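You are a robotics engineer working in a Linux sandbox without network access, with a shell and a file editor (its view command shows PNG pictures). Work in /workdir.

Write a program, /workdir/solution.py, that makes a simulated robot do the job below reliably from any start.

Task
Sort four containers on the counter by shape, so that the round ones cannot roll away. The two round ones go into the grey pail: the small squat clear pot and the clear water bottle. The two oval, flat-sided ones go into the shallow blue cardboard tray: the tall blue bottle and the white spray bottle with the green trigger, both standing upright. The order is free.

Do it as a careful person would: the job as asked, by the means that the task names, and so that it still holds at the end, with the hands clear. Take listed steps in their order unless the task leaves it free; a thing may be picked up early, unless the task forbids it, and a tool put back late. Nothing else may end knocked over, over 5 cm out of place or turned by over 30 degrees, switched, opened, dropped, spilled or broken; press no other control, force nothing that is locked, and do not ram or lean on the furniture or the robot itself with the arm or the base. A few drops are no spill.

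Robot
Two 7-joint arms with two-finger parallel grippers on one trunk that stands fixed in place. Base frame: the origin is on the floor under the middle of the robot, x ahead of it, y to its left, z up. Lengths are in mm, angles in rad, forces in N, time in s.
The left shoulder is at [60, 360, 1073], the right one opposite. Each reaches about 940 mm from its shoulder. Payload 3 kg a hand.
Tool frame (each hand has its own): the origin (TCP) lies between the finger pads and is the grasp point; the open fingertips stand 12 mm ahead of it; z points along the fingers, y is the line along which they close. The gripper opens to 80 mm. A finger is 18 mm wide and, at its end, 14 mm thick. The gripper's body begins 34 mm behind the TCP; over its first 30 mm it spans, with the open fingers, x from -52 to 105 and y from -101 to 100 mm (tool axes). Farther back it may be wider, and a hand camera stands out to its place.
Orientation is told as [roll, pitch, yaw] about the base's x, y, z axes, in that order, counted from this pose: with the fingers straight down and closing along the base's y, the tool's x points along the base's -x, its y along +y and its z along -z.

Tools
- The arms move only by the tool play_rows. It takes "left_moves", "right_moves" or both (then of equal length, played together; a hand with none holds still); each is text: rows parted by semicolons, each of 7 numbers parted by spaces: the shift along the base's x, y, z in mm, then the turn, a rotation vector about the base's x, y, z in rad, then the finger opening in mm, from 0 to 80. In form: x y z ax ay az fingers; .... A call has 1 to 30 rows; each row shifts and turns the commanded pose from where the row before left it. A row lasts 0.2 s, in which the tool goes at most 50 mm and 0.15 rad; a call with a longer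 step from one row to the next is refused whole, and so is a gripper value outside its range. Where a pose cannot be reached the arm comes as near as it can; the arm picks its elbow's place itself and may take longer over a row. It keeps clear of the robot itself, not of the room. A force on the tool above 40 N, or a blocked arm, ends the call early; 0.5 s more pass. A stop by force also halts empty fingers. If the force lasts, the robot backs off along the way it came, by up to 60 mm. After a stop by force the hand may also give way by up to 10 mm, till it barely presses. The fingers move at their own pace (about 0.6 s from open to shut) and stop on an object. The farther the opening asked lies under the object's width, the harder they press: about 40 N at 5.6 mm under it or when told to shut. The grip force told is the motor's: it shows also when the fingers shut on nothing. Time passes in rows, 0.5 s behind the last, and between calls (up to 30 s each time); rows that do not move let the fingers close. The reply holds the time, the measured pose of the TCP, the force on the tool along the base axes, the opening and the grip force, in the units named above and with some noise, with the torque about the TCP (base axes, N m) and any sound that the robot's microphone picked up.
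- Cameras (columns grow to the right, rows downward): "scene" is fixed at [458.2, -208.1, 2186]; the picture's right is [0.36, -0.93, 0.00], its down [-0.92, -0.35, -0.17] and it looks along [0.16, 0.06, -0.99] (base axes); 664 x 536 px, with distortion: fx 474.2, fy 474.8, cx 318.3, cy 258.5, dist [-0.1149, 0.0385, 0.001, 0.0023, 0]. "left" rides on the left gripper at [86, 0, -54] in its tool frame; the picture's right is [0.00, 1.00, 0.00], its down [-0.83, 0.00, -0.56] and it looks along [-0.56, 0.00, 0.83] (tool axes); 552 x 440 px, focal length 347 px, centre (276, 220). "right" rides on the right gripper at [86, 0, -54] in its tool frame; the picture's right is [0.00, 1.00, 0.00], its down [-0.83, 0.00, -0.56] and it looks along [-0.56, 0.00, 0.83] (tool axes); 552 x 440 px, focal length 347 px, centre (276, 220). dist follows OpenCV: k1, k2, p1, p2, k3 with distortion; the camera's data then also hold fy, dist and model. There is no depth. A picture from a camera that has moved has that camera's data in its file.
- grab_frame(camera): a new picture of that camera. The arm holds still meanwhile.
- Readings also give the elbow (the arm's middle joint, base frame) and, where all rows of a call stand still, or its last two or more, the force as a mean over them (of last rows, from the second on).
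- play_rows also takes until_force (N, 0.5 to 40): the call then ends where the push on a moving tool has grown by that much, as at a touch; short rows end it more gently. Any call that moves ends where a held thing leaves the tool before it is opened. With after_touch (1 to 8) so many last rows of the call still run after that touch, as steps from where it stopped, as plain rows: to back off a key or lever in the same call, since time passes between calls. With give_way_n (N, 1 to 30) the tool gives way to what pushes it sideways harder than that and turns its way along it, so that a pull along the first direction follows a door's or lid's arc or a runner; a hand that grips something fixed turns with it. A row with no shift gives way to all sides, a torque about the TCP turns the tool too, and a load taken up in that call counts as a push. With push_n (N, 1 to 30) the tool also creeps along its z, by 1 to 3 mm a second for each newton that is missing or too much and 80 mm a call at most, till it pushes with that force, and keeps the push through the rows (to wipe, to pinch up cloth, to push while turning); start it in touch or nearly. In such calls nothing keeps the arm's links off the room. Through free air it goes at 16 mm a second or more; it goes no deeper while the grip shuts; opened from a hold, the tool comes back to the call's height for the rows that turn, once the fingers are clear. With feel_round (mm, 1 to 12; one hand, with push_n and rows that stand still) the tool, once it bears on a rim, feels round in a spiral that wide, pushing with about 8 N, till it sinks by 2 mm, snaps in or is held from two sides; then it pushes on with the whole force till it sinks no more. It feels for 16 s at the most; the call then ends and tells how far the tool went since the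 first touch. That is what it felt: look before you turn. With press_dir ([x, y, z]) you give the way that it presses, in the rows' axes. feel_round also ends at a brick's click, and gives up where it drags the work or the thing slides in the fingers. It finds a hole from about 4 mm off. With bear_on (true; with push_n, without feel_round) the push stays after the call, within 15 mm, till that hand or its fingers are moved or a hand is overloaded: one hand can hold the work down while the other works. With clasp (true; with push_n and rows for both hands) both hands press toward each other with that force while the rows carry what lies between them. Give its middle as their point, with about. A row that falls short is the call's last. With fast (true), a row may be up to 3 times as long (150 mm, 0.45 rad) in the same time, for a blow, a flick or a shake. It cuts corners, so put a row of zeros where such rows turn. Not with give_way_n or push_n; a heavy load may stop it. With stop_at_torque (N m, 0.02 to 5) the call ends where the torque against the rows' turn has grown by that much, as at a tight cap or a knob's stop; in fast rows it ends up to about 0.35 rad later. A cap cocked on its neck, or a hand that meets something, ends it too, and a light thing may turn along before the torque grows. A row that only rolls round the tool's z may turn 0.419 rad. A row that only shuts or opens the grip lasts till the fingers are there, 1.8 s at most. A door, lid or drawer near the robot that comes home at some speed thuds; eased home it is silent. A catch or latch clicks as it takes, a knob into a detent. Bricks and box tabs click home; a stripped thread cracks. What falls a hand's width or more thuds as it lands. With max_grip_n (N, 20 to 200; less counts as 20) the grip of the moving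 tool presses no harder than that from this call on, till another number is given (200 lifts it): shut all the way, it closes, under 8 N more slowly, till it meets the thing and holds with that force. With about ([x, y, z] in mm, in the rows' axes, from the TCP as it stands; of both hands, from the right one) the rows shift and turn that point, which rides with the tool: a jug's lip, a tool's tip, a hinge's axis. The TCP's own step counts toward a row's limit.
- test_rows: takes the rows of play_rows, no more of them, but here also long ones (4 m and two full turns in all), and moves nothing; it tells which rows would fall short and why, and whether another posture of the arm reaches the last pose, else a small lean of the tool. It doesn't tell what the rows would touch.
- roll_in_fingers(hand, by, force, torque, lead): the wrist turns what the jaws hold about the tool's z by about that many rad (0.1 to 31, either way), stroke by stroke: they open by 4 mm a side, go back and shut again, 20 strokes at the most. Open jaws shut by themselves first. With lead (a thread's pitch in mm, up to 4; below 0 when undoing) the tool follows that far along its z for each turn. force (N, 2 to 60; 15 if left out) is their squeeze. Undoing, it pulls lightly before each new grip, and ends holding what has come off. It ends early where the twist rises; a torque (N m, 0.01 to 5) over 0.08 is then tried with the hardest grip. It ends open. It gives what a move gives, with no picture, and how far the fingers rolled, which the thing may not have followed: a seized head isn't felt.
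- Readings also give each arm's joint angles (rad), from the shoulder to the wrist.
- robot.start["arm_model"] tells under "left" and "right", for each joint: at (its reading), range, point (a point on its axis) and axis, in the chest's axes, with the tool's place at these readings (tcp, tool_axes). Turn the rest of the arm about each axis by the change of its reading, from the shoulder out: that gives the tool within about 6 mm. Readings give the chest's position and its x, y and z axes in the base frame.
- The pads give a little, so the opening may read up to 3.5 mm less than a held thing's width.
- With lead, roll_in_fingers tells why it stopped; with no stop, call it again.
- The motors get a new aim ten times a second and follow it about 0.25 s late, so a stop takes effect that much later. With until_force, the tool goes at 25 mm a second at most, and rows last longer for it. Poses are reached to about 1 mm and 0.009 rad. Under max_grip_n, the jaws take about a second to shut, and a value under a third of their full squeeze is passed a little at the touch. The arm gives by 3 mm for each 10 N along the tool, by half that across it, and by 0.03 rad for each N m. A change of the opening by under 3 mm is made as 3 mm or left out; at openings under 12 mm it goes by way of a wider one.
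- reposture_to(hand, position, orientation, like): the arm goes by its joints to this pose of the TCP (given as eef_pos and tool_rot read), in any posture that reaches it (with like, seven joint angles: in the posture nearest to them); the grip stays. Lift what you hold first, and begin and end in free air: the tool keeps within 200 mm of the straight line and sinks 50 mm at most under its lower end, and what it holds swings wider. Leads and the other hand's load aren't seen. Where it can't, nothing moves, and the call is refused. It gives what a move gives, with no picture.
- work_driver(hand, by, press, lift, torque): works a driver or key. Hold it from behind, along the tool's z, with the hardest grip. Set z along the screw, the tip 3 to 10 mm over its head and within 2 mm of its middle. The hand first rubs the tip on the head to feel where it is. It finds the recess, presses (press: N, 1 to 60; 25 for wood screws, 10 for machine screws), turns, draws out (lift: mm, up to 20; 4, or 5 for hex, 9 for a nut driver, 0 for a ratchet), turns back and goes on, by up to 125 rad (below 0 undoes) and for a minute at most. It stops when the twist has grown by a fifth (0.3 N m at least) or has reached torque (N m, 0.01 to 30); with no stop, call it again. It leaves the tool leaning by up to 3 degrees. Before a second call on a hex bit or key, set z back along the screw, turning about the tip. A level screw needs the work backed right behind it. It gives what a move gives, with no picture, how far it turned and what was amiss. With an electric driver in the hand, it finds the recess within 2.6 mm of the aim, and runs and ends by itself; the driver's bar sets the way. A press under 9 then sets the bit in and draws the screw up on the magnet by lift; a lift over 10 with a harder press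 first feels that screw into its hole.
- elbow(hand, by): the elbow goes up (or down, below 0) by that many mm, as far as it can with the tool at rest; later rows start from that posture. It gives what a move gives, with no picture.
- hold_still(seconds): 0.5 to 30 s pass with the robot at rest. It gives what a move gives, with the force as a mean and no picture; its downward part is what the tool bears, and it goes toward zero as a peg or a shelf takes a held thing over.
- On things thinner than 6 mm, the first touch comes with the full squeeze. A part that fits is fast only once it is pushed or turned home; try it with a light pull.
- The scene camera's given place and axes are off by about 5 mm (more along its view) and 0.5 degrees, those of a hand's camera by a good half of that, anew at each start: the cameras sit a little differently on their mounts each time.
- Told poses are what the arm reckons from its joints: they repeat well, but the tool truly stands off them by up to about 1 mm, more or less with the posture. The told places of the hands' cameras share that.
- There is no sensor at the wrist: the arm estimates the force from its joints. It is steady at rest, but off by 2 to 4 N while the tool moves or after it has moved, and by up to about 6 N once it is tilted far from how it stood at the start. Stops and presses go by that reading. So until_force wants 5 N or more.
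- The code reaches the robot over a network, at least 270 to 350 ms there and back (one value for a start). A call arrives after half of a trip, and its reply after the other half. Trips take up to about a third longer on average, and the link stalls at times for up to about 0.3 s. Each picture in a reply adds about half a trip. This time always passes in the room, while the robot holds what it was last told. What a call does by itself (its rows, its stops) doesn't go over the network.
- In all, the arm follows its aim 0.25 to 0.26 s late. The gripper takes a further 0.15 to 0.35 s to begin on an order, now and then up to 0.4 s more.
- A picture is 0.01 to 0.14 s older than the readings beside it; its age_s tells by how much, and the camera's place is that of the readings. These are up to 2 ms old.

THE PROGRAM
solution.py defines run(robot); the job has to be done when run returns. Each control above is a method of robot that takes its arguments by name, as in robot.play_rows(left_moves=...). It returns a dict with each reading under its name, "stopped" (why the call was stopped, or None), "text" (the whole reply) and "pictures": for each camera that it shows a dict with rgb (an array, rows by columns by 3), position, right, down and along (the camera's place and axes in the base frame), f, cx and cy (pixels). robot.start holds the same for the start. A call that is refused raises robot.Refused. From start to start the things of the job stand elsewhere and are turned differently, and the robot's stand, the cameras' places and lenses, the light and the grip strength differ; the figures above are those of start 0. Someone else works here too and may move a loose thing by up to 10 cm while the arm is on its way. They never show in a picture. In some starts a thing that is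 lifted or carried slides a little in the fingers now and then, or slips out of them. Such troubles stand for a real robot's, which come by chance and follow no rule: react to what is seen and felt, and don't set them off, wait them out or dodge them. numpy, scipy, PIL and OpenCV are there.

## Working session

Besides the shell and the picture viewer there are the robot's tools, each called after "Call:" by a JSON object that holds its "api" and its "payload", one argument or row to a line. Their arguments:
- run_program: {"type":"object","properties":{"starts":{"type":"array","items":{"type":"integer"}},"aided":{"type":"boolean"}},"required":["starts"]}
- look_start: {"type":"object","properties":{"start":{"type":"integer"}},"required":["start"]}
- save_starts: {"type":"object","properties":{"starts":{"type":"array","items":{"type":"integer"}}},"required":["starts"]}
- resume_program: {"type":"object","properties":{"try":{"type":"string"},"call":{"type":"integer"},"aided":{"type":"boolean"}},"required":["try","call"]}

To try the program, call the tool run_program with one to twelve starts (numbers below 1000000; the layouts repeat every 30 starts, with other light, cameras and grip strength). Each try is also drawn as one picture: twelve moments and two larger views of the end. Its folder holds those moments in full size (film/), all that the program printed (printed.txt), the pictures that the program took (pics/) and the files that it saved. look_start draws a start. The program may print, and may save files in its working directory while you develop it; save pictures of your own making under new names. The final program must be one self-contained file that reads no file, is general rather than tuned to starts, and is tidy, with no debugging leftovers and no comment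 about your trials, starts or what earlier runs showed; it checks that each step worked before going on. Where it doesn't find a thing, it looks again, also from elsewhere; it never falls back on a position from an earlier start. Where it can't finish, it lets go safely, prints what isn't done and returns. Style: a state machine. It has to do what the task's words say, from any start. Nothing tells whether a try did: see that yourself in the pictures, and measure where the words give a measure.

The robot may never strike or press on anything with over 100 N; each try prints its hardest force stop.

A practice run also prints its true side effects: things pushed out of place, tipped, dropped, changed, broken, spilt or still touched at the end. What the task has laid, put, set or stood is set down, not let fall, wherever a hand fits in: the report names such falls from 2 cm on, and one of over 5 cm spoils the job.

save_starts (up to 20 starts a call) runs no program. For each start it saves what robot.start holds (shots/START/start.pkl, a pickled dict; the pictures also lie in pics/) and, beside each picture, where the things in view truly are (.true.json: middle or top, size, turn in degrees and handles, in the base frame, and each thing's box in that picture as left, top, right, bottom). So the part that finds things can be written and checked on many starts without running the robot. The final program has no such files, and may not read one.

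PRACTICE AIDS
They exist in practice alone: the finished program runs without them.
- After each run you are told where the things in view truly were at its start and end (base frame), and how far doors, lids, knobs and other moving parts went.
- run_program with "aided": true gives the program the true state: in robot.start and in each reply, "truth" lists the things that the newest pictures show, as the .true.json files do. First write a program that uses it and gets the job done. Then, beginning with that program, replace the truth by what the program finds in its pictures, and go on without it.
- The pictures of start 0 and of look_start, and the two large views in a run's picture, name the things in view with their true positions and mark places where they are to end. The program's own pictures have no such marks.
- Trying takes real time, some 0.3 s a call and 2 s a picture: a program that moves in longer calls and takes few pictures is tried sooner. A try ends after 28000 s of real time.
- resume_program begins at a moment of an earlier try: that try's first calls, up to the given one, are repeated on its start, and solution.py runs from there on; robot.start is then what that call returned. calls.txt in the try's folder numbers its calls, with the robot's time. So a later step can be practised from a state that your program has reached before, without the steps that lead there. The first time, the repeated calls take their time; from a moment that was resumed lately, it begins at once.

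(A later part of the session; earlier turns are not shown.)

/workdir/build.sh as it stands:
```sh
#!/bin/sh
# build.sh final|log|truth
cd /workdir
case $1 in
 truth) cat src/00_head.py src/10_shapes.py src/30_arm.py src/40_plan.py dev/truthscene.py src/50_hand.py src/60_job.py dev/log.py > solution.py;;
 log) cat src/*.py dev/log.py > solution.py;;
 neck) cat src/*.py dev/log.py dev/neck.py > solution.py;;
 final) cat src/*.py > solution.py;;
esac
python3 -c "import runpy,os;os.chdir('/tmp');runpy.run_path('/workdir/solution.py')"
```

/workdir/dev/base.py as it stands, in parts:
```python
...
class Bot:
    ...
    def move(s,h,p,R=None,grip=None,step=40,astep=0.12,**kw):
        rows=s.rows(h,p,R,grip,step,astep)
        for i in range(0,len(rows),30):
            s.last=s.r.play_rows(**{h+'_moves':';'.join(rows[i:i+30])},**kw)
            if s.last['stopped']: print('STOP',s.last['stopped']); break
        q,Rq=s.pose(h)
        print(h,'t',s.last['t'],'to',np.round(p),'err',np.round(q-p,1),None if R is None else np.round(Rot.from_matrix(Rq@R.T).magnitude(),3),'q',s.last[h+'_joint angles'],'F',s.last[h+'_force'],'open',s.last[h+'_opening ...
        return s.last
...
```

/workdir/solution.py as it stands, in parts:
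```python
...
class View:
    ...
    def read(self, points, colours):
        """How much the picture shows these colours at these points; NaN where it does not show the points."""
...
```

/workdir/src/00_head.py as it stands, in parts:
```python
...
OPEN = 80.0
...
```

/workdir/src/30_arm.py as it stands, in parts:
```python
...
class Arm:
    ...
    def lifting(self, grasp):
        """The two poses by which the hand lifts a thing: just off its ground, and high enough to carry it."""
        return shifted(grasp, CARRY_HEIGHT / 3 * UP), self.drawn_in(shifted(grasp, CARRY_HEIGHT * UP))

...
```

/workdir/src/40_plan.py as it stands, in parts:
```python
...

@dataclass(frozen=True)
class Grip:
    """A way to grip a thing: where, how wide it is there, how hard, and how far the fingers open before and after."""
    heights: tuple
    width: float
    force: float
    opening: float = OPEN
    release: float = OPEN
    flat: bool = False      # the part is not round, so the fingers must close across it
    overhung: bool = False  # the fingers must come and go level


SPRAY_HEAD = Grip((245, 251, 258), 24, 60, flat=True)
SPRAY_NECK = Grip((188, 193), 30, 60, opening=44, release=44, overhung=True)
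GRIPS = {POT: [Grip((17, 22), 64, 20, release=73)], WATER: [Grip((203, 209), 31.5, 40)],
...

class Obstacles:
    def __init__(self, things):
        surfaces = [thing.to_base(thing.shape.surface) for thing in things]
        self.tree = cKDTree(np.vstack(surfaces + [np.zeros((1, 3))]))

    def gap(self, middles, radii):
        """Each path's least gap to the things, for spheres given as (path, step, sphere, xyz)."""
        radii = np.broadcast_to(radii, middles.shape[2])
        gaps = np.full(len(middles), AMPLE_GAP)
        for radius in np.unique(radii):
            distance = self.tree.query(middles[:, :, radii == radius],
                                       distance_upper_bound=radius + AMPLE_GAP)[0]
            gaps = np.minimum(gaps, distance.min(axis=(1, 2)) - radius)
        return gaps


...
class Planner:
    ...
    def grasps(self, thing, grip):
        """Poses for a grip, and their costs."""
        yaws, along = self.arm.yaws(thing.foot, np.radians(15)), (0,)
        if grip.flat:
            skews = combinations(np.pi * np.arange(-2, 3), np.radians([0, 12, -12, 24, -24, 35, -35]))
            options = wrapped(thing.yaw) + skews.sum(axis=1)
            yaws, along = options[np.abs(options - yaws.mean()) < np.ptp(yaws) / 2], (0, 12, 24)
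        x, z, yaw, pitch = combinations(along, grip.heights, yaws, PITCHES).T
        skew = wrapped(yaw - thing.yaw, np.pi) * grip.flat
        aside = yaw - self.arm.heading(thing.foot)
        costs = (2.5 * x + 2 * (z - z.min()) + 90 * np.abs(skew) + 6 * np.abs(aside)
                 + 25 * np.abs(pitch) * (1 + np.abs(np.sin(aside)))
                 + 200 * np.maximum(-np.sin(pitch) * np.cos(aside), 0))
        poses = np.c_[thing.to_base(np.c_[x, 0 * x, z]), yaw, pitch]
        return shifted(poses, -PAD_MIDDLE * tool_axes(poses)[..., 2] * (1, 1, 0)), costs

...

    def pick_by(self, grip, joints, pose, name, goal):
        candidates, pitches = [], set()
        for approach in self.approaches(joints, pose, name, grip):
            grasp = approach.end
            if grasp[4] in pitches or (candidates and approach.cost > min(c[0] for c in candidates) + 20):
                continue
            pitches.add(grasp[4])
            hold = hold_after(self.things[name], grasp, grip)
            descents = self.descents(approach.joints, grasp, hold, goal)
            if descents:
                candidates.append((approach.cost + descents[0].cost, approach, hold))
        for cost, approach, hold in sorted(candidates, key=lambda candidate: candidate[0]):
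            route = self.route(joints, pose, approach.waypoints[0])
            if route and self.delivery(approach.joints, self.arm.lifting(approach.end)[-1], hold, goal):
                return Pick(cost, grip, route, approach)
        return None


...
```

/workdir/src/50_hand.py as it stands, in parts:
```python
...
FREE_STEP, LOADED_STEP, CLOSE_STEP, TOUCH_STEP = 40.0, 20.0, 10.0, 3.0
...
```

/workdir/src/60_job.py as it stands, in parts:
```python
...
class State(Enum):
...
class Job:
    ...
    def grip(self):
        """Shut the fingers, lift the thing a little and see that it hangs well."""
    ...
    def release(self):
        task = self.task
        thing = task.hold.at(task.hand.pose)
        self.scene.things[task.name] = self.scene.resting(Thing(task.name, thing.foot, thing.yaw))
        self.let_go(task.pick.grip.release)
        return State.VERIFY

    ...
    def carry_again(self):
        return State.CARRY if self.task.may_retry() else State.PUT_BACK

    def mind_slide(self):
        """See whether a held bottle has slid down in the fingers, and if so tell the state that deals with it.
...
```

```bash
cd /workdir; cat src/60_job.py; cat dev/log.py
```

```text
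# ---------------------------------------------------------------- the job

TRIES, RETRIES = 5, 4
# Places to look from, for the left hand: the first ones are used at once, the others when a thing is missing.
FIRST_VIEWPOINTS = np.array([(560, 110, 1390, 0.0, -0.05)])
OTHER_VIEWPOINTS = np.array([(680, 330, 1370, -1.3, 0.0), (700, 60, 1350, 0.0, -0.3),
                             (430, 150, 1380, -0.2, -0.3), (450, 400, 1380, 0.4, 0.0)])


class State(Enum):
    SURVEY = auto()
    CHOOSE = auto()
    APPROACH = auto()
    CLOSE_IN = auto()
    GRIP = auto()
    CARRY = auto()
    SET_DOWN = auto()
    PUT_BACK = auto()
    RELEASE = auto()
    VERIFY = auto()
    WITHDRAW = auto()
    FINISH = auto()


@dataclass
class Task:
    """One try at bringing a thing to its goal."""
    name: str
    goal: str
    hand: Hand
    pick: Pick
    hold: Hold = None
    origin: np.ndarray = None
    descent: Option = None
    seen: bool = False
    retries: int = 0

    @property
    def held(self):
        return self.hand.holds(self.pick.grip)

    def may_retry(self):
        self.retries += 1
        return self.retries <= RETRIES


class Job:
    def __init__(self, robot):
        self.robot = robot
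        self.hands = [Hand(robot, 'left'), Hand(robot, 'right')]
        self.scene = Scene()
        self.tries = Counter()
        self.clearings = []
        self.missing = set(THINGS)
        self.task = None

    def run(self):
        state = State.SURVEY
        try:
            while state is not State.FINISH:
                state = getattr(self, state.name.lower())()
        except self.robot.Refused as refusal:
            print(f'Stopping, a move was refused: {refusal}')
            self.let_go_safely()
        self.report()

    # ------------------------------------------------------------ states

    def survey(self):
        """Find everything anew, looking from further places as long as something is missing."""
        if not all([self.go_home(hand) for hand in self.hands]):
            return State.FINISH
        views = [self.look(hand) for hand in self.hands]
        if not self.scene.things:
            views += self.look_from(FIRST_VIEWPOINTS)
        missing = self.scene.take_stock(views)
        for viewpoint in OTHER_VIEWPOINTS:
            if not missing:
                break
            views += self.look_from([viewpoint])
            missing = self.scene.take_stock(views)
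        if POT in missing and PAIL not in missing:
            if self.look_into_pail():
                missing.remove(POT)
            for hand in self.hands:
                self.go_home(hand)
        self.missing = missing
        return State.CHOOSE

    def choose(self):
        """Take the easiest thing next. The pot goes in before the water bottle, which would bar its way."""
        waiting = [name for name in self.waiting() if self.tries[name] < TRIES]
        ready = [name for name in waiting if name != WATER or POT not in waiting]
        self.task = (self.cheapest([name for name in ready if CONTAINER[name] == TRAY])
                     or self.cheapest([name for name in ready if CONTAINER[name] == PAIL])
                     or self.cheapest([name for name in waiting if self.tries[name, CLEARING] < 2], CLEARING)
                     or self.cheapest([name for name in waiting if name not in ready]))
        if self.task is None:
            return State.FINISH
        self.tries[self.task.name if self.task.goal != CLEARING else (self.task.name, CLEARING)] += 1
        return State.APPROACH

    def approach(self):
        """Hover over the thing and look at it closely; plan anew if it is not about where it was.

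        If it does not show from close by, the surveys must have found it three times before the hand goes on.
        """
        task, hand = self.task, self.task.hand
        before = self.scene.things[task.name]
        if not hand.move(task.pick.route.waypoints[1:]):
            return State.WITHDRAW
        task.seen = self.see_target()
        if not task.seen and self.tries[task.name] < 3:
            return State.SURVEY
        now, top = self.scene.things[task.name], (0, 0, before.shape.height)
        shift = now.to_base(top) - before.to_base(top)
        if np.linalg.norm(shift) > 10 or task.name == SPRAY and abs(wrapped(now.yaw - before.yaw)) > 0.2:
            return self.plan_again()
        task.pick = replace(task.pick, approach=task.pick.approach.shifted(shift))
        return State.CLOSE_IN

    def close_in(self):
        """Bring the open fingers round the thing in two steps, and see after each that it has not been moved."""
        task, hand = self.task, self.task.hand
        target, waypoints = self.scene.things[task.name], task.pick.approach.waypoints
        hand.set_fingers(task.pick.grip.opening)
        for step in (1, 2):
            arrived = hand.move([waypoints[step]], CLOSE_STEP, until_force=BUMP_FORCE)
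            seen = self.see_target(reach=5.0, slack=18.0) or step == 2 or not task.seen
            if not (arrived and seen and self.scene.things[task.name] is target):
                hand.move(waypoints[step - 1::-1], CLOSE_STEP)
                hand.set_fingers(OPEN)
                return self.plan_again() if self.see_target() else State.SURVEY
        if not hand.is_at(task.pick.approach.end, 2.5):
            hand.move([task.pick.approach.end], CLOSE_STEP, until_force=BUMP_FORCE)
        return State.GRIP

    def grip(self):
        """Shut the fingers, lift the thing a little and see that it hangs well."""
        task, hand = self.task, self.task.hand
        hand.set_fingers(0, max_grip_n=task.pick.grip.force)
        if not task.held:
            return State.WITHDRAW
        task.hold = hold_after(self.scene.things[task.name], hand.pose, task.pick.grip)
        task.origin = task.hold.thing.foot
        self.clearings.append(task.origin)
        hand.move(hand.arm.lifting(hand.pose), CLOSE_STEP)
        if not task.held:
            return State.WITHDRAW
        return self.mind_slide() or State.CARRY

    def carry(self):
        """Take the thing over its goal leg by leg, watching the hold and, in the end, the container."""
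        task, hand = self.task, self.task.hand
        delivery = self.planner(hand).delivery(hand.joints, hand.pose, task.hold, task.goal)
        if delivery is None:
            return State.PUT_BACK
        route, task.descent = delivery
        for waypoint in route.waypoints[1:]:
            if hand.is_at(waypoint, 2.5):
                continue
            arrived = hand.move([waypoint], LOADED_STEP)
            if not task.held:
                return State.WITHDRAW
            if not arrived:
                return self.carry_again()
            if state := self.mind_slide():
                return state
        return State.SET_DOWN if task.goal == CLEARING or self.follow_container() else self.carry_again()

    def set_down(self):
        """Lower the thing by touch; it is let go only if it comes to rest at the height of its place."""
        task, hand = self.task, self.task.hand
        above, place = task.descent.waypoints
        if not hand.is_at(above, 2.5):
            hand.move([above], CLOSE_STEP)
        if task.name == POT and task.goal == PAIL:
            hand.move([place], CLOSE_STEP, until_force=BUMP_FORCE)
            height, allowed = hand.pose[2] - place[2], 12.0
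        else:
            height, allowed = self.touch_down(place), 32.0 if task.goal == PAIL else 15.0
            if task.goal == PAIL and height > allowed:
                height = self.topple_pot(place)
                allowed = PAIL_HEIGHT / 2 if task.retries else allowed
        if not task.held:
            return State.WITHDRAW
        if -15 < height < allowed:
            return State.RELEASE
        hand.move([above], CLOSE_STEP)
        if task.goal != CLEARING:
            self.follow_container()
        return self.mind_slide() or self.carry_again()

    def put_back(self):
        """Set the thing down where it was taken from."""
        task, hand = self.task, self.task.hand
        place = shifted(task.hold.pose, task.origin - task.hold.thing.foot)
        over = hand.arm.lifting(place)[-1]
        if np.linalg.norm(hand.pose[:2] - over[:2]) > 10:
            route = self.planner(hand).route(hand.joints, hand.pose, over, task.hold)
            hand.move(route.waypoints[1:] if route else self.overhead(hand, over), LOADED_STEP)
        self.touch_down(place)
        task.goal = CLEARING
        return State.RELEASE

    def release(self):
        task = self.task
        thing = task.hold.at(task.hand.pose)
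        self.scene.things[task.name] = self.scene.resting(Thing(task.name, thing.foot, thing.yaw))
        self.let_go(task.pick.grip.release)
        return State.VERIFY

    def verify(self):
        """See where the thing has come to rest."""
        task = self.task
        if task.name == POT and task.goal == PAIL:
            self.look_into_pail()
        else:
            self.see_target(rise=20.0 * (task.goal == PAIL))
        return State.SURVEY

    def withdraw(self):
        """After a miss or a slip: open the empty hand and take it clear."""
        self.let_go(self.task.pick.grip.opening)
        return State.SURVEY

    # ------------------------------------------------------------ deciding

    def waiting(self):
        return [name for name, container in CONTAINER.items()
                if not self.missing & {name, container} and not self.scene.is_sorted(name)]

    def planner(self, hand):
        feet = [thing.foot for thing in self.scene.things.values()]
        free = [spot for spot in self.clearings if np.linalg.norm(feet - spot, axis=1).min() > 130]
        return Planner(hand.arm, dict(self.scene.things), np.reshape(free, (-1, 3)))

    def cheapest(self, names, goal=None):
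        """The cheapest task among these things; the far hand is considered where the near one has it hard."""
        tasks = []
        for name in names:
            for hand in self.hands if CONTAINER[name] == PAIL else self.hands[::-1]:
                pick = self.planner(hand).pick(hand.joints, hand.pose, name, goal or CONTAINER[name])
                if pick:
                    tasks.append(Task(name, goal or CONTAINER[name], hand, pick))
                    if pick.cost < 100:
                        break
        return min(tasks, key=lambda task: task.pick.cost, default=None)

    def plan_again(self):
        task, hand = self.task, self.task.hand
        if task.name not in self.waiting() or not task.may_retry():
            return State.SURVEY
        task.pick = self.planner(hand).pick(hand.joints, hand.pose, task.name, task.goal)
        return State.APPROACH if task.pick else State.SURVEY

    def carry_again(self):
        return State.CARRY if self.task.may_retry() else State.PUT_BACK

    def mind_slide(self):
        """See whether a held bottle has slid down in the fingers, and if so tell the state that deals with it.

        After a long slide it is set down right there and gripped anew, unless it is over its goal already.
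        """
        task, hand = self.task, self.task.hand
        slide = 0.0 if task.name == POT else measure_slide(self.look(hand), task.hold.at(hand.pose))
        if not slide:
            return None
        task.hold = replace(task.hold, thing=replace(task.hold.thing, foot=task.hold.thing.foot - slide * UP))
        if slide > 12 and self.tries[task.name] < TRIES - 1 and not self.scene.is_in(task.hold.at(hand.pose), TRAY):
            descent = self.planner(hand).straight_down(hand.joints, hand.pose, task.hold)
            if descent and task.may_retry():
                task.goal, task.descent = CLEARING, descent
                return State.SET_DOWN
        return self.carry_again()

    # ------------------------------------------------------------ looking

    def look(self, hand):
        return hand.look(self.other(hand))

    def look_from(self, viewpoints):
        views = []
        for hand in self.hands:
            for viewpoint in viewpoints:
                if hand.move([hand.arm.drawn_in(viewpoint * (1, hand.arm.sign, 1, hand.arm.sign, 1))]):
                    views.append(self.look(hand))
            hand.move([hand.arm.home])
        return views

    def look_into_pail(self):
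        """Look for the pot from above the pail, with the nearer hand; tells whether it was seen."""
        pail = self.scene.things[PAIL]
        hand = min(self.hands, key=lambda hand: np.linalg.norm(pail.foot - hand.arm.shoulder))
        self.go_home(self.other(hand))
        for swing in (0, 0.6, -0.6, 1.2):
            yaw = hand.arm.heading(pail.foot) - hand.arm.sign * swing
            pose = np.r_[pail.foot + turn('z', yaw) @ (35, 0, PAIL_HEIGHT + 135), yaw, -0.15]
            if self.travel(hand, hand.arm.drawn_in(pose)) and self.scene.find_pot_in_pail(self.look(hand)):
                return True
        return False

    def see_target(self, **how):
        return self.scene.follow(self.task.name, [self.look(self.task.hand)], **how)

    def follow_container(self):
        """Look at the container with both hands and let the descent follow it. Tells whether the plan still holds."""
        task, other = self.task, self.other(self.task.hand)
        before = self.scene.things[task.goal]
        post = other.arm.home.copy()
        post[1] = other.arm.sign * np.clip(other.arm.sign * before.foot[1] + 480, 150, 400)
        dx, dy = before.foot[:2] - post[:2]
        other.move([np.r_[post[:3], np.arctan2(dy, dx), 0.3]])
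        views = [self.look(hand) for hand in self.hands]
        other.move([other.arm.home])
        self.scene.things[task.name] = task.hold.at(task.hand.pose)
        seen = self.scene.follow(task.goal, views, slack=15.0)
        shift = self.scene.things[task.goal].foot - before.foot
        task.descent = task.descent.shifted(shift)
        return seen and np.linalg.norm(shift) < 12

    # ------------------------------------------------------------ moving

    def other(self, hand):
        return self.hands[1 - self.hands.index(hand)]

    def overhead(self, hand, pose):
        """Waypoints to a pose that pass above everything."""
        top = max(hand.pose[2], pose[2], 1340.0)
        return [hand.arm.drawn_in(shifted(end, (top - end[2]) * UP)) for end in (hand.pose, pose)] + [pose]

    def travel(self, hand, pose):
        route = self.planner(hand).route(hand.joints, hand.pose, pose)
        return route is not None and hand.move(route.waypoints[1:])

    def go_home(self, hand):
        if hand.is_at(hand.arm.home, 12.0):
            return True
        if self.scene.things and self.travel(hand, hand.arm.home):
            return True
        return hand.move(self.overhead(hand, hand.arm.home))

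    def touch_down(self, place):
        """Lower the held thing till it bears on something. Tells how far above the place that is."""
        hand = self.task.hand
        for _ in range(3):
            start = hand.pose[2]
            if start < place[2] + 30 or hand.move([shifted(place, 25 * UP)], CLOSE_STEP, until_force=TOUCH_FORCE):
                hand.move([shifted(place, -20 * UP)], TOUCH_STEP, until_force=TOUCH_FORCE)
            if hand.pose[2] < place[2] + 6 or hand.pose[2] > start - 3 or not self.task.held:
                break
        return hand.pose[2] - place[2]

    def topple_pot(self, place):
        """The bottle has come down on a pot that stands on edge: draw it over that edge and lower it again."""
        hand = self.task.hand
        inward = self.scene.things[PAIL].foot - self.task.hold.at(place).foot
        inward = unit(inward * (1, 1, 0) + (0.01, 0, 0))
        for angle in (0, 0.8, -0.8):
            start = hand.pose
            hand.move([shifted(start, 25 * turn('z', angle) @ inward), shifted(start, 5 * UP)], TOUCH_STEP * 2)
            height = self.touch_down(place)
            if height < 32 or not self.task.held:
                break
        return height

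    def let_go(self, opening):
        """Open the fingers this far, take the hand clear, and open them fully."""
        hand = self.task.hand
        hand.set_fingers(opening)
        hand.move(hand.arm.backing_off(hand.pose, self.task.pick.grip.overhung), CLOSE_STEP * 2)
        hand.set_fingers(OPEN)

    def let_go_safely(self):
        """Set down what is held, right where it is."""
        if self.task and self.task.hand.asked_opening == 0:
            self.task.hand.move([shifted(self.task.hand.pose, -300 * UP)], CLOSE_STEP, until_force=TOUCH_FORCE)
            self.let_go(self.task.pick.grip.release)

    def report(self):
        undone = [name for name in CONTAINER if name in self.missing or not self.scene.is_sorted(name)]
        for name in undone:
            unseen = [thing for thing in (name, CONTAINER[name]) if thing in self.missing]
            reason = f'the {unseen[0]} was not found' if unseen else 'it could not be brought there'
            print(f'Not done: the {name} is not in its place in the {CONTAINER[name]}; {reason}.')
        if not undone:
            print('Done: the pot and the water bottle are in the pail, the two oval bottles stand in the tray.')


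def run(robot):
    Job(robot).run()

# ---- dev: logging
import pickle, time
NAMES={'spray bottle':SPRAY,'fabric softener':BLUE,'water bottle':WATER,'touch-up pot':POT,'paint pail':PAIL,'pail grey':PAIL,'painting set box':TRAY}
TRUE={}; RAW={}; LOG=open('log.txt','w'); EVENTS=[]
def log(*a): print(*a,file=LOG,flush=True)
def note(o):
    for t in o.get('truth',[]):
        n=NAMES.get(t['name'])
        if n is None or (n==TRAY and 'centre' in t): continue
        p=np.array(t.get('centre',t.get('top')),float); yaw=np.radians(t['yaw']); tilt=t.get('tilt',0)
        foot=np.array([p[0],p[1],t['foot_top_z'][0] if 'foot_top_z' in t else COUNTER])
        if n==SPRAY: yaw=wrapped(yaw+np.pi); foot[:2]-=3*np.array([np.cos(yaw),np.sin(yaw)])
        if n==TRAY: yaw=wrapped(yaw,np.pi)
        if n==PAIL: foot[2]=COUNTER
        if n==POT and tilt>45: foot[2]=p[2]
        new=Thing(n,foot,yaw,turn('y',np.radians(tilt)) if tilt>12 else np.eye(3)); old=TRUE.get(n)
        if old is not None and (np.linalg.norm(old.foot-new.foot)>3 or old.upright!=new.upright): log('      truth',n,np.round(old.foot),'->',np.round(new.foot),'yaw',round(np.degrees(yaw)),'tilt',tilt)
        TRUE[n]=new; RAW[n]=t
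class Spy:
    def __init__(s,r): s.r=r; s.start=r.start; s.Refused=r.Refused; note(r.start); s.n=0; s.calls=0; s.job=None; s.state=''; s.t=0
    def play_rows(s,**k):
        o=s.r.play_rows(**k); s.calls+=1; h='left' if 'left_moves' in k else 'right'; s.t=o['t']
        log('   %d t%.0f'%(s.calls,o['t']),h,o[h+'_eef_pos'],'F',o[h+'_force'],'o',o[h+'_opening'],o[h+'_finger_force'],(o['stopped'] or '')[:90],o.get('heard') or '')
        if o['stopped'] and 'as much as was asked' not in o['stopped']: EVENTS.append('t%.0f %s %s'%(o['t'],s.state,o['stopped'][25:70]))
        note(o); return o
    def grab_frame(s,camera):
        o=s.r.grab_frame(camera=camera); s.calls+=1; note(o); j=s.job; h=[x for x in j.hands if x.side==camera][0]; ot=j.other(h)
        pic=dict(o['pictures'][camera]); pic['rgb']=cv2.imencode('.png',pic['rgb'])[1]
        pack=lambda d:{n:(t.foot,t.yaw,t.rest) for n,t in d.items()}
        pickle.dump(dict(pic=pic,side=camera,opening=h.opening,pose=h.pose,spheres=ot.arm.spheres(ot.joints[None],ot.opening),state=s.state,call=s.calls,
            name=getattr(j.task,'name',None),truth=pack(TRUE),raw=dict(RAW),belief=pack(j.scene.things)),open('look_%03d.pkl'%s.n,'wb')); log('   %d look'%s.calls,s.n,camera); s.n+=1
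        return o
def errors(j):
    out=''
    for n,t in j.scene.things.items():
        if n in TRUE: out+=' %s %.0f'%(n[:2],np.linalg.norm((t.foot-TRUE[n].foot)[:2]))+('/%.0f'%np.degrees(wrapped(t.yaw-TRUE[n].yaw,2*np.pi if n==SPRAY else np.pi)) if n in (SPRAY,BLUE,TRAY) else '')
        else: out+=' %s %s%s'%(n[:2],np.round(t.foot),'' if t.upright else ' lying')
    return out
def run(robot):
    spy=Spy(robot); job=spy.job=Job(spy); trace=[]
    for st in State:
        def wrap(f,nm):
            def g():
                spy.state=nm; t=time.process_time(); log(nm,getattr(job.task,'name',''),getattr(job.task,'goal','')); r=f()
                log('  ->',r.name,'cpu %.1f'%(time.process_time()-t),errors(job))
                if nm=='choose' and job.task: trace.append(' | '+job.task.name[:2]+job.task.hand.side[0].upper()+'%.0f '%job.task.pick.cost); log('  grasp',np.round(job.task.pick.approach.end,2))
                elif nm!='survey': trace.append({'approach':'a','close_in':'c','grip':'g','carry':'y','set_down':'d','put_back':'P','release':'r','verify':'v','withdraw':'W'}.get(nm,''))
                return r
            return g
        if st is not State.FINISH: setattr(job,st.name.lower(),wrap(getattr(job,st.name.lower()),st.name.lower()))
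    job.run()
    print(''.join(trace),EVENTS)
    if POT in RAW and WATER in RAW and PAIL in TRUE: print({n[:2]:(np.round(np.array(RAW[n]['centre'])-TRUE[PAIL].foot).tolist(),RAW[n]['tilt']) for n in (POT,WATER)})
```

```bash
cd /workdir; cp -r src src_v4; ./build.sh final; python3 - <<'E'
import ast,re,collections
src=open('solution.py').read()
tree=ast.parse(src)
defs=[]
for n in ast.walk(tree):
    if isinstance(n,(ast.FunctionDef,ast.ClassDef)): defs.append(n.name)
    if isinstance(n,ast.Name) and isinstance(n.ctx,ast.Store): defs.append(n.id)
    if isinstance(n,ast.Attribute) and isinstance(n.ctx,ast.Store): defs.append(n.attr)
    if isinstance(n,ast.arg): defs.append(n.arg)
    if isinstance(n,ast.alias): defs.append(n.asname or n.name)
loads=collections.Counter()
for n in ast.walk(tree):
    if isinstance(n,ast.Name) and isinstance(n.ctx,ast.Load): loads[n.id]+=1
    if isinstance(n,ast.Attribute) and isinstance(n.ctx,ast.Load): loads[n.attr]+=1
print('never loaded:',sorted({d for d in defs if not loads[d]}))
# per function unused locals / args
for f in ast.walk(tree):
    if isinstance(f,ast.FunctionDef):
        st={n.id for n in ast.walk(f) if isinstance(n,ast.Name) and isinstance(n.ctx,ast.Store)}|{a.arg for a in f.args.args}
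        ld={n.id for n in ast.walk(f) if isinstance(n,ast.Name) and isinstance(n.ctx,ast.Load)}
        u=st-ld-{'_','self'}
        if u: print(f.name,u)
for i,l in enumerate(src.split('\n'),1):
    if len(l)>120: print(i,len(l))
print(len(src.split('\n')))
E
ls runs | tail -15; grep -n -B8 -A10 "force" runs/032_start164/log.txt | grep -v "as much as was asked" | sed -n 1,5p; grep -n -A14 "^grip spray" runs/032_start164/log.txt | head -40
```

```text
never loaded: ['_', '__init__', 'carry', 'choose', 'close_in', 'put_back', 'set_down', 'survey', 'verify', 'withdraw']
1457
031_start4
031_start42
031_start72
031_start74
031_start75
032_start107
032_start150
032_start152
032_start157
032_start163
032_start164
032_start165
032_start168
032_start197
032_start74
42-   26 t64 left [428.9, 151.2, 1380.3] F [1.5, -0.7, -0.4] o 80.1 0.0  
43-   27 look 11 left
44-   28 look 12 right
45-   29 t68 left [430.8, 399.8, 1380.4] F [-0.6, 0.3, 0.8] o 80.1 0.1  
46-  -> SET_DOWN cpu 1.9  tr 7/-0 pa 1 bl 3/3 sp 4/0 wa 1 cl 3
79:grip spray bottle tray
80-   45 t104 right [767.5, -337.9, 1103.5] F [1.7, -0.3, 3.5] o 30.4 28.3  
81-   46 t106 right [768.6, -339.2, 1114.2] F [0.2, -1.6, -0.8] o 31.1 0.1 stopped in row 4 (right hand): the force on the tool passed its limit at 40 N (the reading 
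82-   47 look 19 right
83-  -> CARRY cpu 0.1  tr 7/-0 pa 1 bl 2/4 sp 6/-0 wa 1 cl 3
84-carry spray bottle tray
85-   48 t109 right [767.9, -338.2, 1141.9] F [1.1, -0.2, -5.5] o 29.4 24.7  
86-      truth spray bottle [ 767. -337.  915.] -> [ 767. -336.  943.] yaw -107 tilt 0
87-   49 look 20 right
88-   50 t112 right [668.4, -414.4, 1143.4] F [2.7, 0.7, -6.2] o 29.4 24.6  
89-      truth spray bottle [ 767. -337.  943.] -> [ 668. -412.  945.] yaw -120 tilt 0
90-   51 look 21 right
91-   52 t114 right [667.9, -414.0, 1204.0] F [0.3, -0.8, -4.4] o 29.4 25.1  
92-      truth spray bottle [ 668. -412.  945.] -> [ 666. -412. 1005.] yaw -120 tilt 0
93-   53 look 22 right
```

```bash
cd /workdir; cat dev/neck.py; sed -n 1,60p dev/synth.py; grep -h "^  grasp" runs/032_*/log.txt | awk '{print}' | head -40
```

```text
GRIPS[SPRAY].reverse()
_grasps=Planner.grasps
def _g(self,thing,grip):
    p,c=_grasps(self,thing,grip)
    if thing.name==SPRAY and not grip.flat: c=c+1500*np.maximum(np.abs(p[:,3]-self.arm.heading(thing.foot))-0.2,0)+300*np.maximum(0.95-p[:,4],0)
    return p,c
Planner.grasps=_g
_waiting=Job.waiting
Job.waiting=lambda s:[n for n in _waiting(s) if n in (BLUE,SPRAY) and not s.scene.is_sorted(SPRAY)]
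"""planning-only runs on synthetic layouts: synth.py first last"""
import sys,pickle,numpy as np,runpy,os,time
sys.path.insert(0,'/workdir/dev'); from truth import start
os.chdir('/tmp'); G=runpy.run_path('/tmp/sol_synth.py'); globals().update({k:v for k,v in G.items() if not k.startswith('__')})
L=list(pickle.load(open('/workdir/dev/layouts.pkl','rb')).values())
R={POT:33,WATER:32,BLUE:56,SPRAY:56,PAIL:82}
def layout(rng):
    base=L[rng.integers(len(L))][TRAY]; w={TRAY:Thing(TRAY,base[0],base[1])}
    while True:
        for n in R:
            o=L[rng.integers(len(L))]; f=o[n][0]-o[TRAY][0]+base[0]+np.r_[rng.uniform(-30,30,2),0]
            w[n]=Thing(n,np.r_[f[:2],COUNTER],rng.uniform(-np.pi,np.pi))
        if (all(np.linalg.norm(w[a].foot-w[b].foot)>(122 if PAIL not in(a,b) else 142) for a in R for b in R if a<b)
            and all(abs(w[TRAY].to_own(w[n].foot)[1])>110+R[n]+25 for n in R) and np.hypot(*(w[SPRAY].foot[:2]-(60,-360)))<933 and np.hypot(*(w[WATER].foot[:2]-(60,360)))<933): break
    if rng.random()<0.4:
        for _ in range(100):
            a=rng.uniform(0,7); f=w[POT].foot+rng.uniform(50,100)*np.array([np.cos(a),np.sin(a),0])
            if all(np.linalg.norm(f-w[m].foot)>33+R[m]+15 for m in R if m!=POT) and f[0]>base[0][0]-170: w[POT]=replace(w[POT],foot=f); break
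    return w
class Rob: start=start(0)
def job_for(w):
    j=Job(Rob()); j.scene.things=dict(w); j.missing=set()
    for h in j.hands:
        c,_=h.arm.follow(h.joints,sampled(chained(h.pose,h.arm.home)))
        h.readings=dict(h.readings); h.readings.update({h.side+'_joint angles':c[0,-1],h.side+'_eef_pos':h.arm.home[:3],h.side+'_tool_rot':Rotation.from_matrix(tool_axes(h.arm.home)@FINGERS_DOWN).as_euler('xyz')}); h.last_yaw=h.arm.home[3]
    return j
def simulate(seed):
    w=layout(np.random.default_rng(seed)); j=job_for(w); line=''; t0=time.process_time()
    while j.choose() is State.APPROACH:
        t=j.task; ap=t.pick.approach; hold=hold_after(j.scene.things[t.name],ap.end,t.pick.grip)
        rt,de=j.planner(t.hand).delivery(ap.joints,t.hand.arm.lifting(ap.end)[-1],hold,t.goal)
        th=hold.at(de.end); j.scene.things[t.name]=j.scene.resting(Thing(t.name,th.foot,th.yaw))
        j.clearings.append(hold.thing.foot)
        line+=' %s%s%.0f%s'%(t.name[:2],t.hand.side[0].upper(),t.pick.cost,("*" if t.goal==CLEARING else "")+("n" if t.pick.grip.opening<80 else ""))
    left=[n for n in CONTAINER if not j.scene.is_sorted(n)]
    return seed,line,left,time.process_time()-t0,{n:(x.foot,x.yaw) for n,x in w.items()}
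if __name__=='__main__':
    import multiprocessing as mp
    seeds=range(int(sys.argv[1]),int(sys.argv[2])) if len(sys.argv)==3 and ':' not in sys.argv[1] else [int(a.strip(':')) for a in sys.argv[1:]]
    with mp.get_context('fork').Pool(2) as P:
        def f(): pass
        for seed,line,left,t,w in P.imap(eval('simulate'),seeds):
            print(seed,line,'%.0fs'%t,('FAIL %s '%left+' '.join('%s %.0f %.0f/%.0f'%(n[:2],*x[0][:2],np.degrees(x[1])) for n,x in w.items())) if left else '',flush=True)
  grasp [ 5.1238e+02 -2.4962e+02  1.1560e+03  1.2000e-01  1.4000e-01]
  grasp [ 6.3426e+02 -3.4996e+02  1.1030e+03 -8.9000e-01  1.1300e+00]
  grasp [ 7.7613e+02 -3.2231e+02  1.1560e+03 -6.0000e-02  2.8000e-01]
  grasp [ 9.4082e+02 -2.7296e+02  1.1730e+03  4.1000e-01  7.9000e-01]
  grasp [ 5.3907e+02 -3.3214e+02  1.1560e+03 -6.0000e-02  1.4000e-01]
  grasp [ 9.1895e+02 -2.7170e+02  1.1030e+03 -8.0000e-01  1.1300e+00]
  grasp [ 6.8966e+02 -2.7900e+02  1.1560e+03  1.0000e-02  0.0000e+00]
  grasp [ 8.8900e+02 -2.2365e+02  1.1030e+03  8.3000e-01  1.1300e+00]
  grasp [ 5.7347e+02 -3.1300e+02  1.1030e+03  7.6000e-01  1.1300e+00]
  grasp [ 5.6516e+02 -2.8091e+02  1.1560e+03  4.0000e-02  1.4000e-01]
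  grasp [ 883.91 -260.01 1103.      0.      1.13]
  grasp [ 6.0696e+02 -3.6597e+02  1.1560e+03 -1.3000e-01  2.8000e-01]
  grasp [ 7.6727e+02 -3.3668e+02  1.1030e+03 -6.1000e-01  1.1300e+00]
  grasp [ 6.4232e+02 -3.5096e+02  1.1560e+03 -1.0000e-01  1.4000e-01]
  grasp [ 9.3220e+02 -2.0192e+02  1.1730e+03  4.8000e-01  7.9000e-01]
  grasp [ 5.2970e+02 -1.5356e+02  1.1560e+03  3.0000e-01  1.4000e-01]
  grasp [ 8.8904e+02 -1.6343e+02  1.1030e+03  1.2000e-01  1.1300e+00]
  grasp [ 5.1373e+02 -2.4842e+02  1.1560e+03  1.2000e-01  1.4000e-01]
  grasp [ 6.3634e+02 -3.4866e+02  1.1030e+03 -8.9000e-01  1.1300e+00]
  grasp [ 6.0266e+02 -3.6322e+02  1.1560e+03 -1.2000e-01  2.8000e-01]
  grasp [ 7.5965e+02 -3.3161e+02  1.1030e+03 -6.0000e-01  1.1300e+00]
```

```bash
cd /workdir; python3 - <<'E'
import re
p='src/40_plan.py'; s=open(p).read()
s=s.replace('''    """A way to grip a thing: where, how wide it is there, how hard, and how far the fingers open before and after."""
    heights: tuple
    width: float
    force: float
    opening: float = OPEN
    release: float = OPEN
    flat: bool = False      # the part is not round, so the fingers must close across it
    overhung: bool = False  # the fingers must come and go level
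''','''    """A way to grip a thing."""
    heights: tuple          # above its foot, the best one first
    width: float
    force: float
    opening: float = OPEN   # of the fingers as they come
    release: float = OPEN   # of the fingers as they go
    flat: bool = False      # the part is not round, so the fingers must close across it
    overhung: bool = False  # the fingers must come and go level
''')
s=s.replace("Grip((188, 193), 30, 60,","Grip((194, 188), 30, 60,")
s=s.replace("2 * (z - z.min())","2 * np.abs(z - grip.heights[0])")
s=s.replace('''    def pick_by(self, grip, joints, pose, name, goal):
''','''    def pick_by(self, grip, joints, pose, name, goal):
        """The cheapest way to fetch a thing by this grip, counting its descent at the goal too; or None."""
''')
s=s.replace('''@dataclass(frozen=True)
class Pick:
''','''@dataclass(frozen=True)
class Pick:
    """A way to fetch a thing: the route to a hover pose, and the approach from there to the grasp."""
''')
s=s.replace('''class Obstacles:
''','''class Obstacles:
    """The surfaces of the things that a move has to keep clear of."""

''')
open(p,'w').write(s)
p='src/60_job.py'; s=open(p).read()
s=s.replace('''        hand.move(hand.arm.lifting(hand.pose), CLOSE_STEP)
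        if not task.held:
            return State.WITHDRAW
        return self.mind_slide() or State.CARRY
''','''        lifted = hand.move(hand.arm.lifting(hand.pose), CLOSE_STEP)
        if not task.held:
            return State.WITHDRAW
        return self.mind_slide() or (State.CARRY if lifted else self.carry_again())
''')
s=s.replace('''    def release(self):
''','''    def release(self):
        """Let the thing go and note where it should come to rest."""
''')
s=s.replace('''class Job:
''','''class Job:
    """The state machine: each state is the method of its name, which returns the next state."""

''')
s=s.replace('''        """See where the thing has come to rest."""''','''        """See from close by where the thing has come to rest; the survey then checks the whole scene."""''')
open(p,'w').write(s)
E
diff -r src_v4 src | grep -c '^[<>]'; ./build.sh neck
```

```text
25
```

Call:
{"api": "run_program", "payload": {
  "starts": [164,224,137,182,227,198],
  "aided": true
}}

```text
start 164: the program ran to its end; ended at 189 s after 90 calls; force stops 0; side effects: none; picture: runs/033_start164/film.png
truly, at the start (base frame, mm): spray bottle middle [766.0, -340.0, 1050.0], turned 73.0 degrees; painting set box top [705.0, -600.0, 918.0], turned -169.0 degrees; fabric softener middle [606.0, -365.0, 1046.0], turned 15.0 degrees; touch-up pot middle [587.0, -13.0, 925.0], turned 145.0 degrees; pail grey top [677.0, 180.0, 919.0], turned 126.0 degrees; water bottle middle [728.0, 5.0, 1021.0], turned 53.0 degrees; lid middle [606.0, -365.0, 1163.0], turned 15.0 degrees; spray bottle trigger middle [756.0, -375.0, 1140.0], turned to -0.0 degrees (shut 0.0, open 20.0); lid middle [728.0, 5.0, 1125.0], turned 53.0 degrees
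truly, at the end (base frame, mm): spray bottle middle [588.0, -613.0, 1087.0], turned 30.0 degrees; painting set box top [705.0, -600.0, 918.0], turned -169.0 degrees; fabric softener middle [770.0, -582.0, 1083.0], turned 13.0 degrees; touch-up pot middle [587.0, -13.0, 925.0], turned 145.0 degrees; pail grey top [677.0, 180.0, 919.0], turned 126.0 degrees; water bottle middle [728.0, 5.0, 1021.0], turned 53.0 degrees; lid middle [770.0, -582.0, 1200.0], turned 13.0 degrees
truly, parts that move: spray bottle trigger turns from 0 (shut) to 20 (open) degrees: -0 at the start, -0 to -0 on the way, -0 at the end
Not done: the clear pot is not in its place in the pail; it could not be brought there.
Not done: the water bottle is not in its place in the pail; it could not be brought there.
 | blR28 acgydrv | spR756 acgydrv | spR755 acgydrv []
{'cl': ([-90.0, -193.0, 10.0], 0), 'wa': ([51.0, -175.0, 106.0], 0)}

start 224: the program ran to its end; ended at 132 s after 68 calls; force stops 0; side effects: none; picture: runs/033_start224/film.png
truly, at the start (base frame, mm): spray bottle middle [766.0, -339.0, 1050.0], turned 73.0 degrees; painting set box top [705.0, -600.0, 918.0], turned -169.0 degrees; fabric softener middle [606.0, -365.0, 1046.0], turned 15.0 degrees; touch-up pot middle [587.0, -13.0, 925.0], turned 145.0 degrees; pail grey top [677.0, 180.0, 919.0], turned 126.0 degrees; water bottle middle [728.0, 5.0, 1021.0], turned 53.0 degrees; lid middle [606.0, -365.0, 1163.0], turned 15.0 degrees; lid middle [728.0, 5.0, 1125.0], turned 53.0 degrees; spray bottle trigger middle [756.0, -375.0, 1140.0], turned to -0.0 degrees (shut 0.0, open 20.0)
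truly, at the end (base frame, mm): spray bottle middle [589.0, -617.0, 1087.0], turned 38.0 degrees; painting set box top [705.0, -600.0, 918.0], turned -169.0 degrees; fabric softener middle [786.0, -579.0, 1083.0], turned 13.0 degrees; touch-up pot middle [587.0, -13.0, 925.0], turned 145.0 degrees; pail grey top [677.0, 180.0, 919.0], turned 126.0 degrees; water bottle middle [728.0, 5.0, 1021.0], turned 53.0 degrees; lid middle [786.0, -579.0, 1200.0], turned 13.0 degrees
truly, parts that move: spray bottle trigger turns from 0 (shut) to 20 (open) degrees: -0 at the start, -0 to -0 on the way, -0 at the end
Not done: the clear pot is not in its place in the pail; it could not be brought there.
Not done: the water bottle is not in its place in the pail; it could not be brought there.
 | blR28 acgydrv | spR842 acgydrv []
{'cl': ([-90.0, -193.0, 10.0], 0), 'wa': ([51.0, -175.0, 106.0], 0)}

start 137: the program ran to its end; ended at 140 s after 66 calls; force stops 0; side effects: none; picture: runs/033_start137/film.png
truly, at the start (base frame, mm): spray bottle middle [635.0, -354.0, 1050.0], turned 51.0 degrees; painting set box top [655.0, -600.0, 918.0], turned -169.0 degrees; fabric softener middle [513.0, -249.0, 1046.0], turned -78.0 degrees; touch-up pot middle [518.0, -79.0, 925.0], turned -112.0 degrees; water bottle middle [863.0, 28.0, 1021.0], turned -126.0 degrees; lid middle [513.0, -249.0, 1163.0], turned -78.0 degrees; spray bottle trigger middle [613.0, -383.0, 1140.0], turned to -0.0 degrees (shut 0.0, open 20.0); paint pail middle [635.0, 144.0, 998.0], turned -88.0 degrees; lid middle [863.0, 28.0, 1125.0], turned -126.0 degrees
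truly, at the end (base frame, mm): spray bottle middle [532.0, -619.0, 1087.0], turned 27.0 degrees; painting set box top [655.0, -600.0, 918.0], turned -169.0 degrees; fabric softener middle [733.0, -578.0, 1083.0], turned -82.0 degrees; touch-up pot middle [518.0, -79.0, 925.0], turned -112.0 degrees; water bottle middle [863.0, 28.0, 1021.0], turned -126.0 degrees; spray bottle trigger middle [500.0, -636.0, 1177.0], turned to -0.0 degrees (shut 0.0, open 20.0); lid middle [733.0, -578.0, 1200.0], turned -82.0 degrees
truly, parts that move: spray bottle trigger turns from 0 (shut) to 20 (open) degrees: -0 at the start, -0 to -0 on the way, -0 at the end
Not done: the clear pot is not in its place in the pail; it could not be brought there.
Not done: the water bottle is not in its place in the pail; it could not be brought there.
 | blR12 acgydrv | spR1133 acgydrv []
{'cl': ([-117.0, -223.0, 10.0], 0), 'wa': ([228.0, -116.0, 106.0], 0)}

start 182: the program ran to its end; ended at 144 s after 66 calls; force stops 0; side effects: none; picture: runs/033_start182/film.png
truly, at the start (base frame, mm): spray bottle middle [929.0, -276.0, 1050.0], turned -160.0 degrees; painting set box top [655.0, -600.0, 918.0], turned -169.0 degrees; fabric softener middle [541.0, -334.0, 1046.0], turned -87.0 degrees; touch-up pot middle [668.0, 49.0, 925.0], turned -11.0 degrees; pail grey top [571.0, 297.0, 919.0], turned 141.0 degrees; water bottle middle [550.0, 12.0, 1021.0], turned -153.0 degrees; lid middle [541.0, -334.0, 1163.0], turned -87.0 degrees; lid middle [550.0, 12.0, 1125.0], turned -153.0 degrees; paint pail middle [571.0, 297.0, 998.0], turned 141.0 degrees
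truly, at the end (base frame, mm): spray bottle middle [532.0, -618.0, 1087.0], turned -172.0 degrees; painting set box top [655.0, -600.0, 918.0], turned -169.0 degrees; fabric softener middle [728.0, -578.0, 1083.0], turned -80.0 degrees; touch-up pot middle [668.0, 49.0, 925.0], turned -11.0 degrees; water bottle middle [550.0, 12.0, 1021.0], turned -153.0 degrees; spray bottle trigger middle [569.0, -613.0, 1177.0], turned to -0.0 degrees (shut 0.0, open 20.0); lid middle [728.0, -578.0, 1200.0], turned -80.0 degrees; paint pail middle [571.0, 297.0, 998.0], turned 141.0 degrees
truly, parts that move: spray bottle trigger turns from 0 (shut) to 20 (open) degrees: -0 at the start, -0 to -0 on the way, -0 at the end
Not done: the clear pot is not in its place in the pail; it could not be brought there.
Not done: the water bottle is not in its place in the pail; it could not be brought there.
 | blR12 acgydrv | spR1209 acgydrv []
{'cl': ([97.0, -248.0, 10.0], 0), 'wa': ([-21.0, -285.0, 106.0], 0)}

start 227: the program ran to its end; ended at 143 s after 66 calls; force stops 0; side effects: none; picture: runs/033_start227/film.png
truly, at the start (base frame, mm): spray bottle middle [635.0, -354.0, 1050.0], turned 51.0 degrees; painting set box top [655.0, -600.0, 918.0], turned -169.0 degrees; fabric softener middle [513.0, -249.0, 1046.0], turned -78.0 degrees; touch-up pot middle [518.0, -79.0, 925.0], turned -112.0 degrees; water bottle middle [863.0, 28.0, 1021.0], turned -126.0 degrees; lid middle [513.0, -249.0, 1163.0], turned -78.0 degrees; spray bottle trigger middle [613.0, -383.0, 1140.0], turned to -0.0 degrees (shut 0.0, open 20.0); paint pail middle [635.0, 144.0, 998.0], turned -88.0 degrees; lid middle [863.0, 28.0, 1125.0], turned -126.0 degrees
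truly, at the end (base frame, mm): spray bottle middle [532.0, -620.0, 1087.0], turned 28.0 degrees; painting set box top [655.0, -600.0, 918.0], turned -169.0 degrees; fabric softener middle [734.0, -575.0, 1083.0], turned -81.0 degrees; touch-up pot middle [518.0, -79.0, 925.0], turned -112.0 degrees; water bottle middle [863.0, 28.0, 1021.0], turned -126.0 degrees; spray bottle trigger middle [500.0, -637.0, 1177.0], turned to -0.0 degrees (shut 0.0, open 20.0); lid middle [734.0, -575.0, 1200.0], turned -81.0 degrees
truly, parts that move: spray bottle trigger turns from 0 (shut) to 20 (open) degrees: -0 at the start, -0 to -0 on the way, -0 at the end
Not done: the clear pot is not in its place in the pail; it could not be brought there.
Not done: the water bottle is not in its place in the pail; it could not be brought there.
 | blR12 acgydrv | spR1136 acgydrv []
{'cl': ([-117.0, -223.0, 10.0], 0), 'wa': ([228.0, -116.0, 106.0], 0)}

start 198: the program ran to its end; ended at 138 s after 66 calls; force stops 0; side effects: none; picture: runs/033_start198/film.png
truly, at the start (base frame, mm): spray bottle middle [890.0, -165.0, 1050.0], turned 99.0 degrees; painting set box top [655.0, -550.0, 918.0], turned -169.0 degrees; fabric softener middle [529.0, -153.0, 1046.0], turned 71.0 degrees; touch-up pot middle [524.0, 113.0, 925.0], turned -120.0 degrees; pail grey top [680.0, 276.0, 919.0], turned -162.0 degrees; water bottle middle [784.0, 71.0, 1021.0], turned -19.0 degrees; lid middle [529.0, -153.0, 1163.0], turned 71.0 degrees; lid middle [784.0, 71.0, 1125.0], turned -19.0 degrees; spray bottle trigger middle [896.0, -201.0, 1140.0], turned to -0.0 degrees (shut 0.0, open 20.0); paint pail middle [680.0, 276.0, 998.0], turned -162.0 degrees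; cardboard insert middle [655.0, -550.0, 935.0], turned -169.0 degrees; painting set box middle [655.0, -550.0, 949.0], turned -169.0 degrees
truly, at the end (base frame, mm): spray bottle middle [537.0, -567.0, 1087.0], turned 38.0 degrees; painting set box top [655.0, -550.0, 918.0], turned -169.0 degrees; fabric softener middle [736.0, -528.0, 1083.0], turned 74.0 degrees; touch-up pot middle [524.0, 113.0, 925.0], turned -120.0 degrees; pail grey top [680.0, 276.0, 919.0], turned -162.0 degrees; water bottle middle [784.0, 71.0, 1021.0], turned -19.0 degrees; spray bottle trigger middle [509.0, -589.0, 1177.0], turned to -0.0 degrees (shut 0.0, open 20.0); lid middle [736.0, -528.0, 1200.0], turned 74.0 degrees
truly, parts that move: spray bottle trigger turns from 0 (shut) to 20 (open) degrees: -0 at the start, -0 to -0 on the way, -0 at the end
Not done: the clear pot is not in its place in the pail; it could not be brought there.
Not done: the water bottle is not in its place in the pail; it could not be brought there.
 | blR12 acgydrv | spR147 acgydrv []
{'cl': ([-156.0, -163.0, 10.0], 0), 'wa': ([104.0, -205.0, 106.0], 0)}
```

```bash
cd /workdir; ./build.sh final; grep -nE "truth|pickle|open\(|import" solution.py; md5sum solution.py
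```

```text
7:import functools
8:import itertools
9:from collections import Counter
10:from dataclasses import dataclass, field, replace
11:from enum import Enum, auto
13:import cv2
14:import numpy as np
15:from scipy import ndimage
16:from scipy.spatial import cKDTree
17:from scipy.spatial.transform import Rotation
54869f9b30bd94ef249e8d9767950173  solution.py
```

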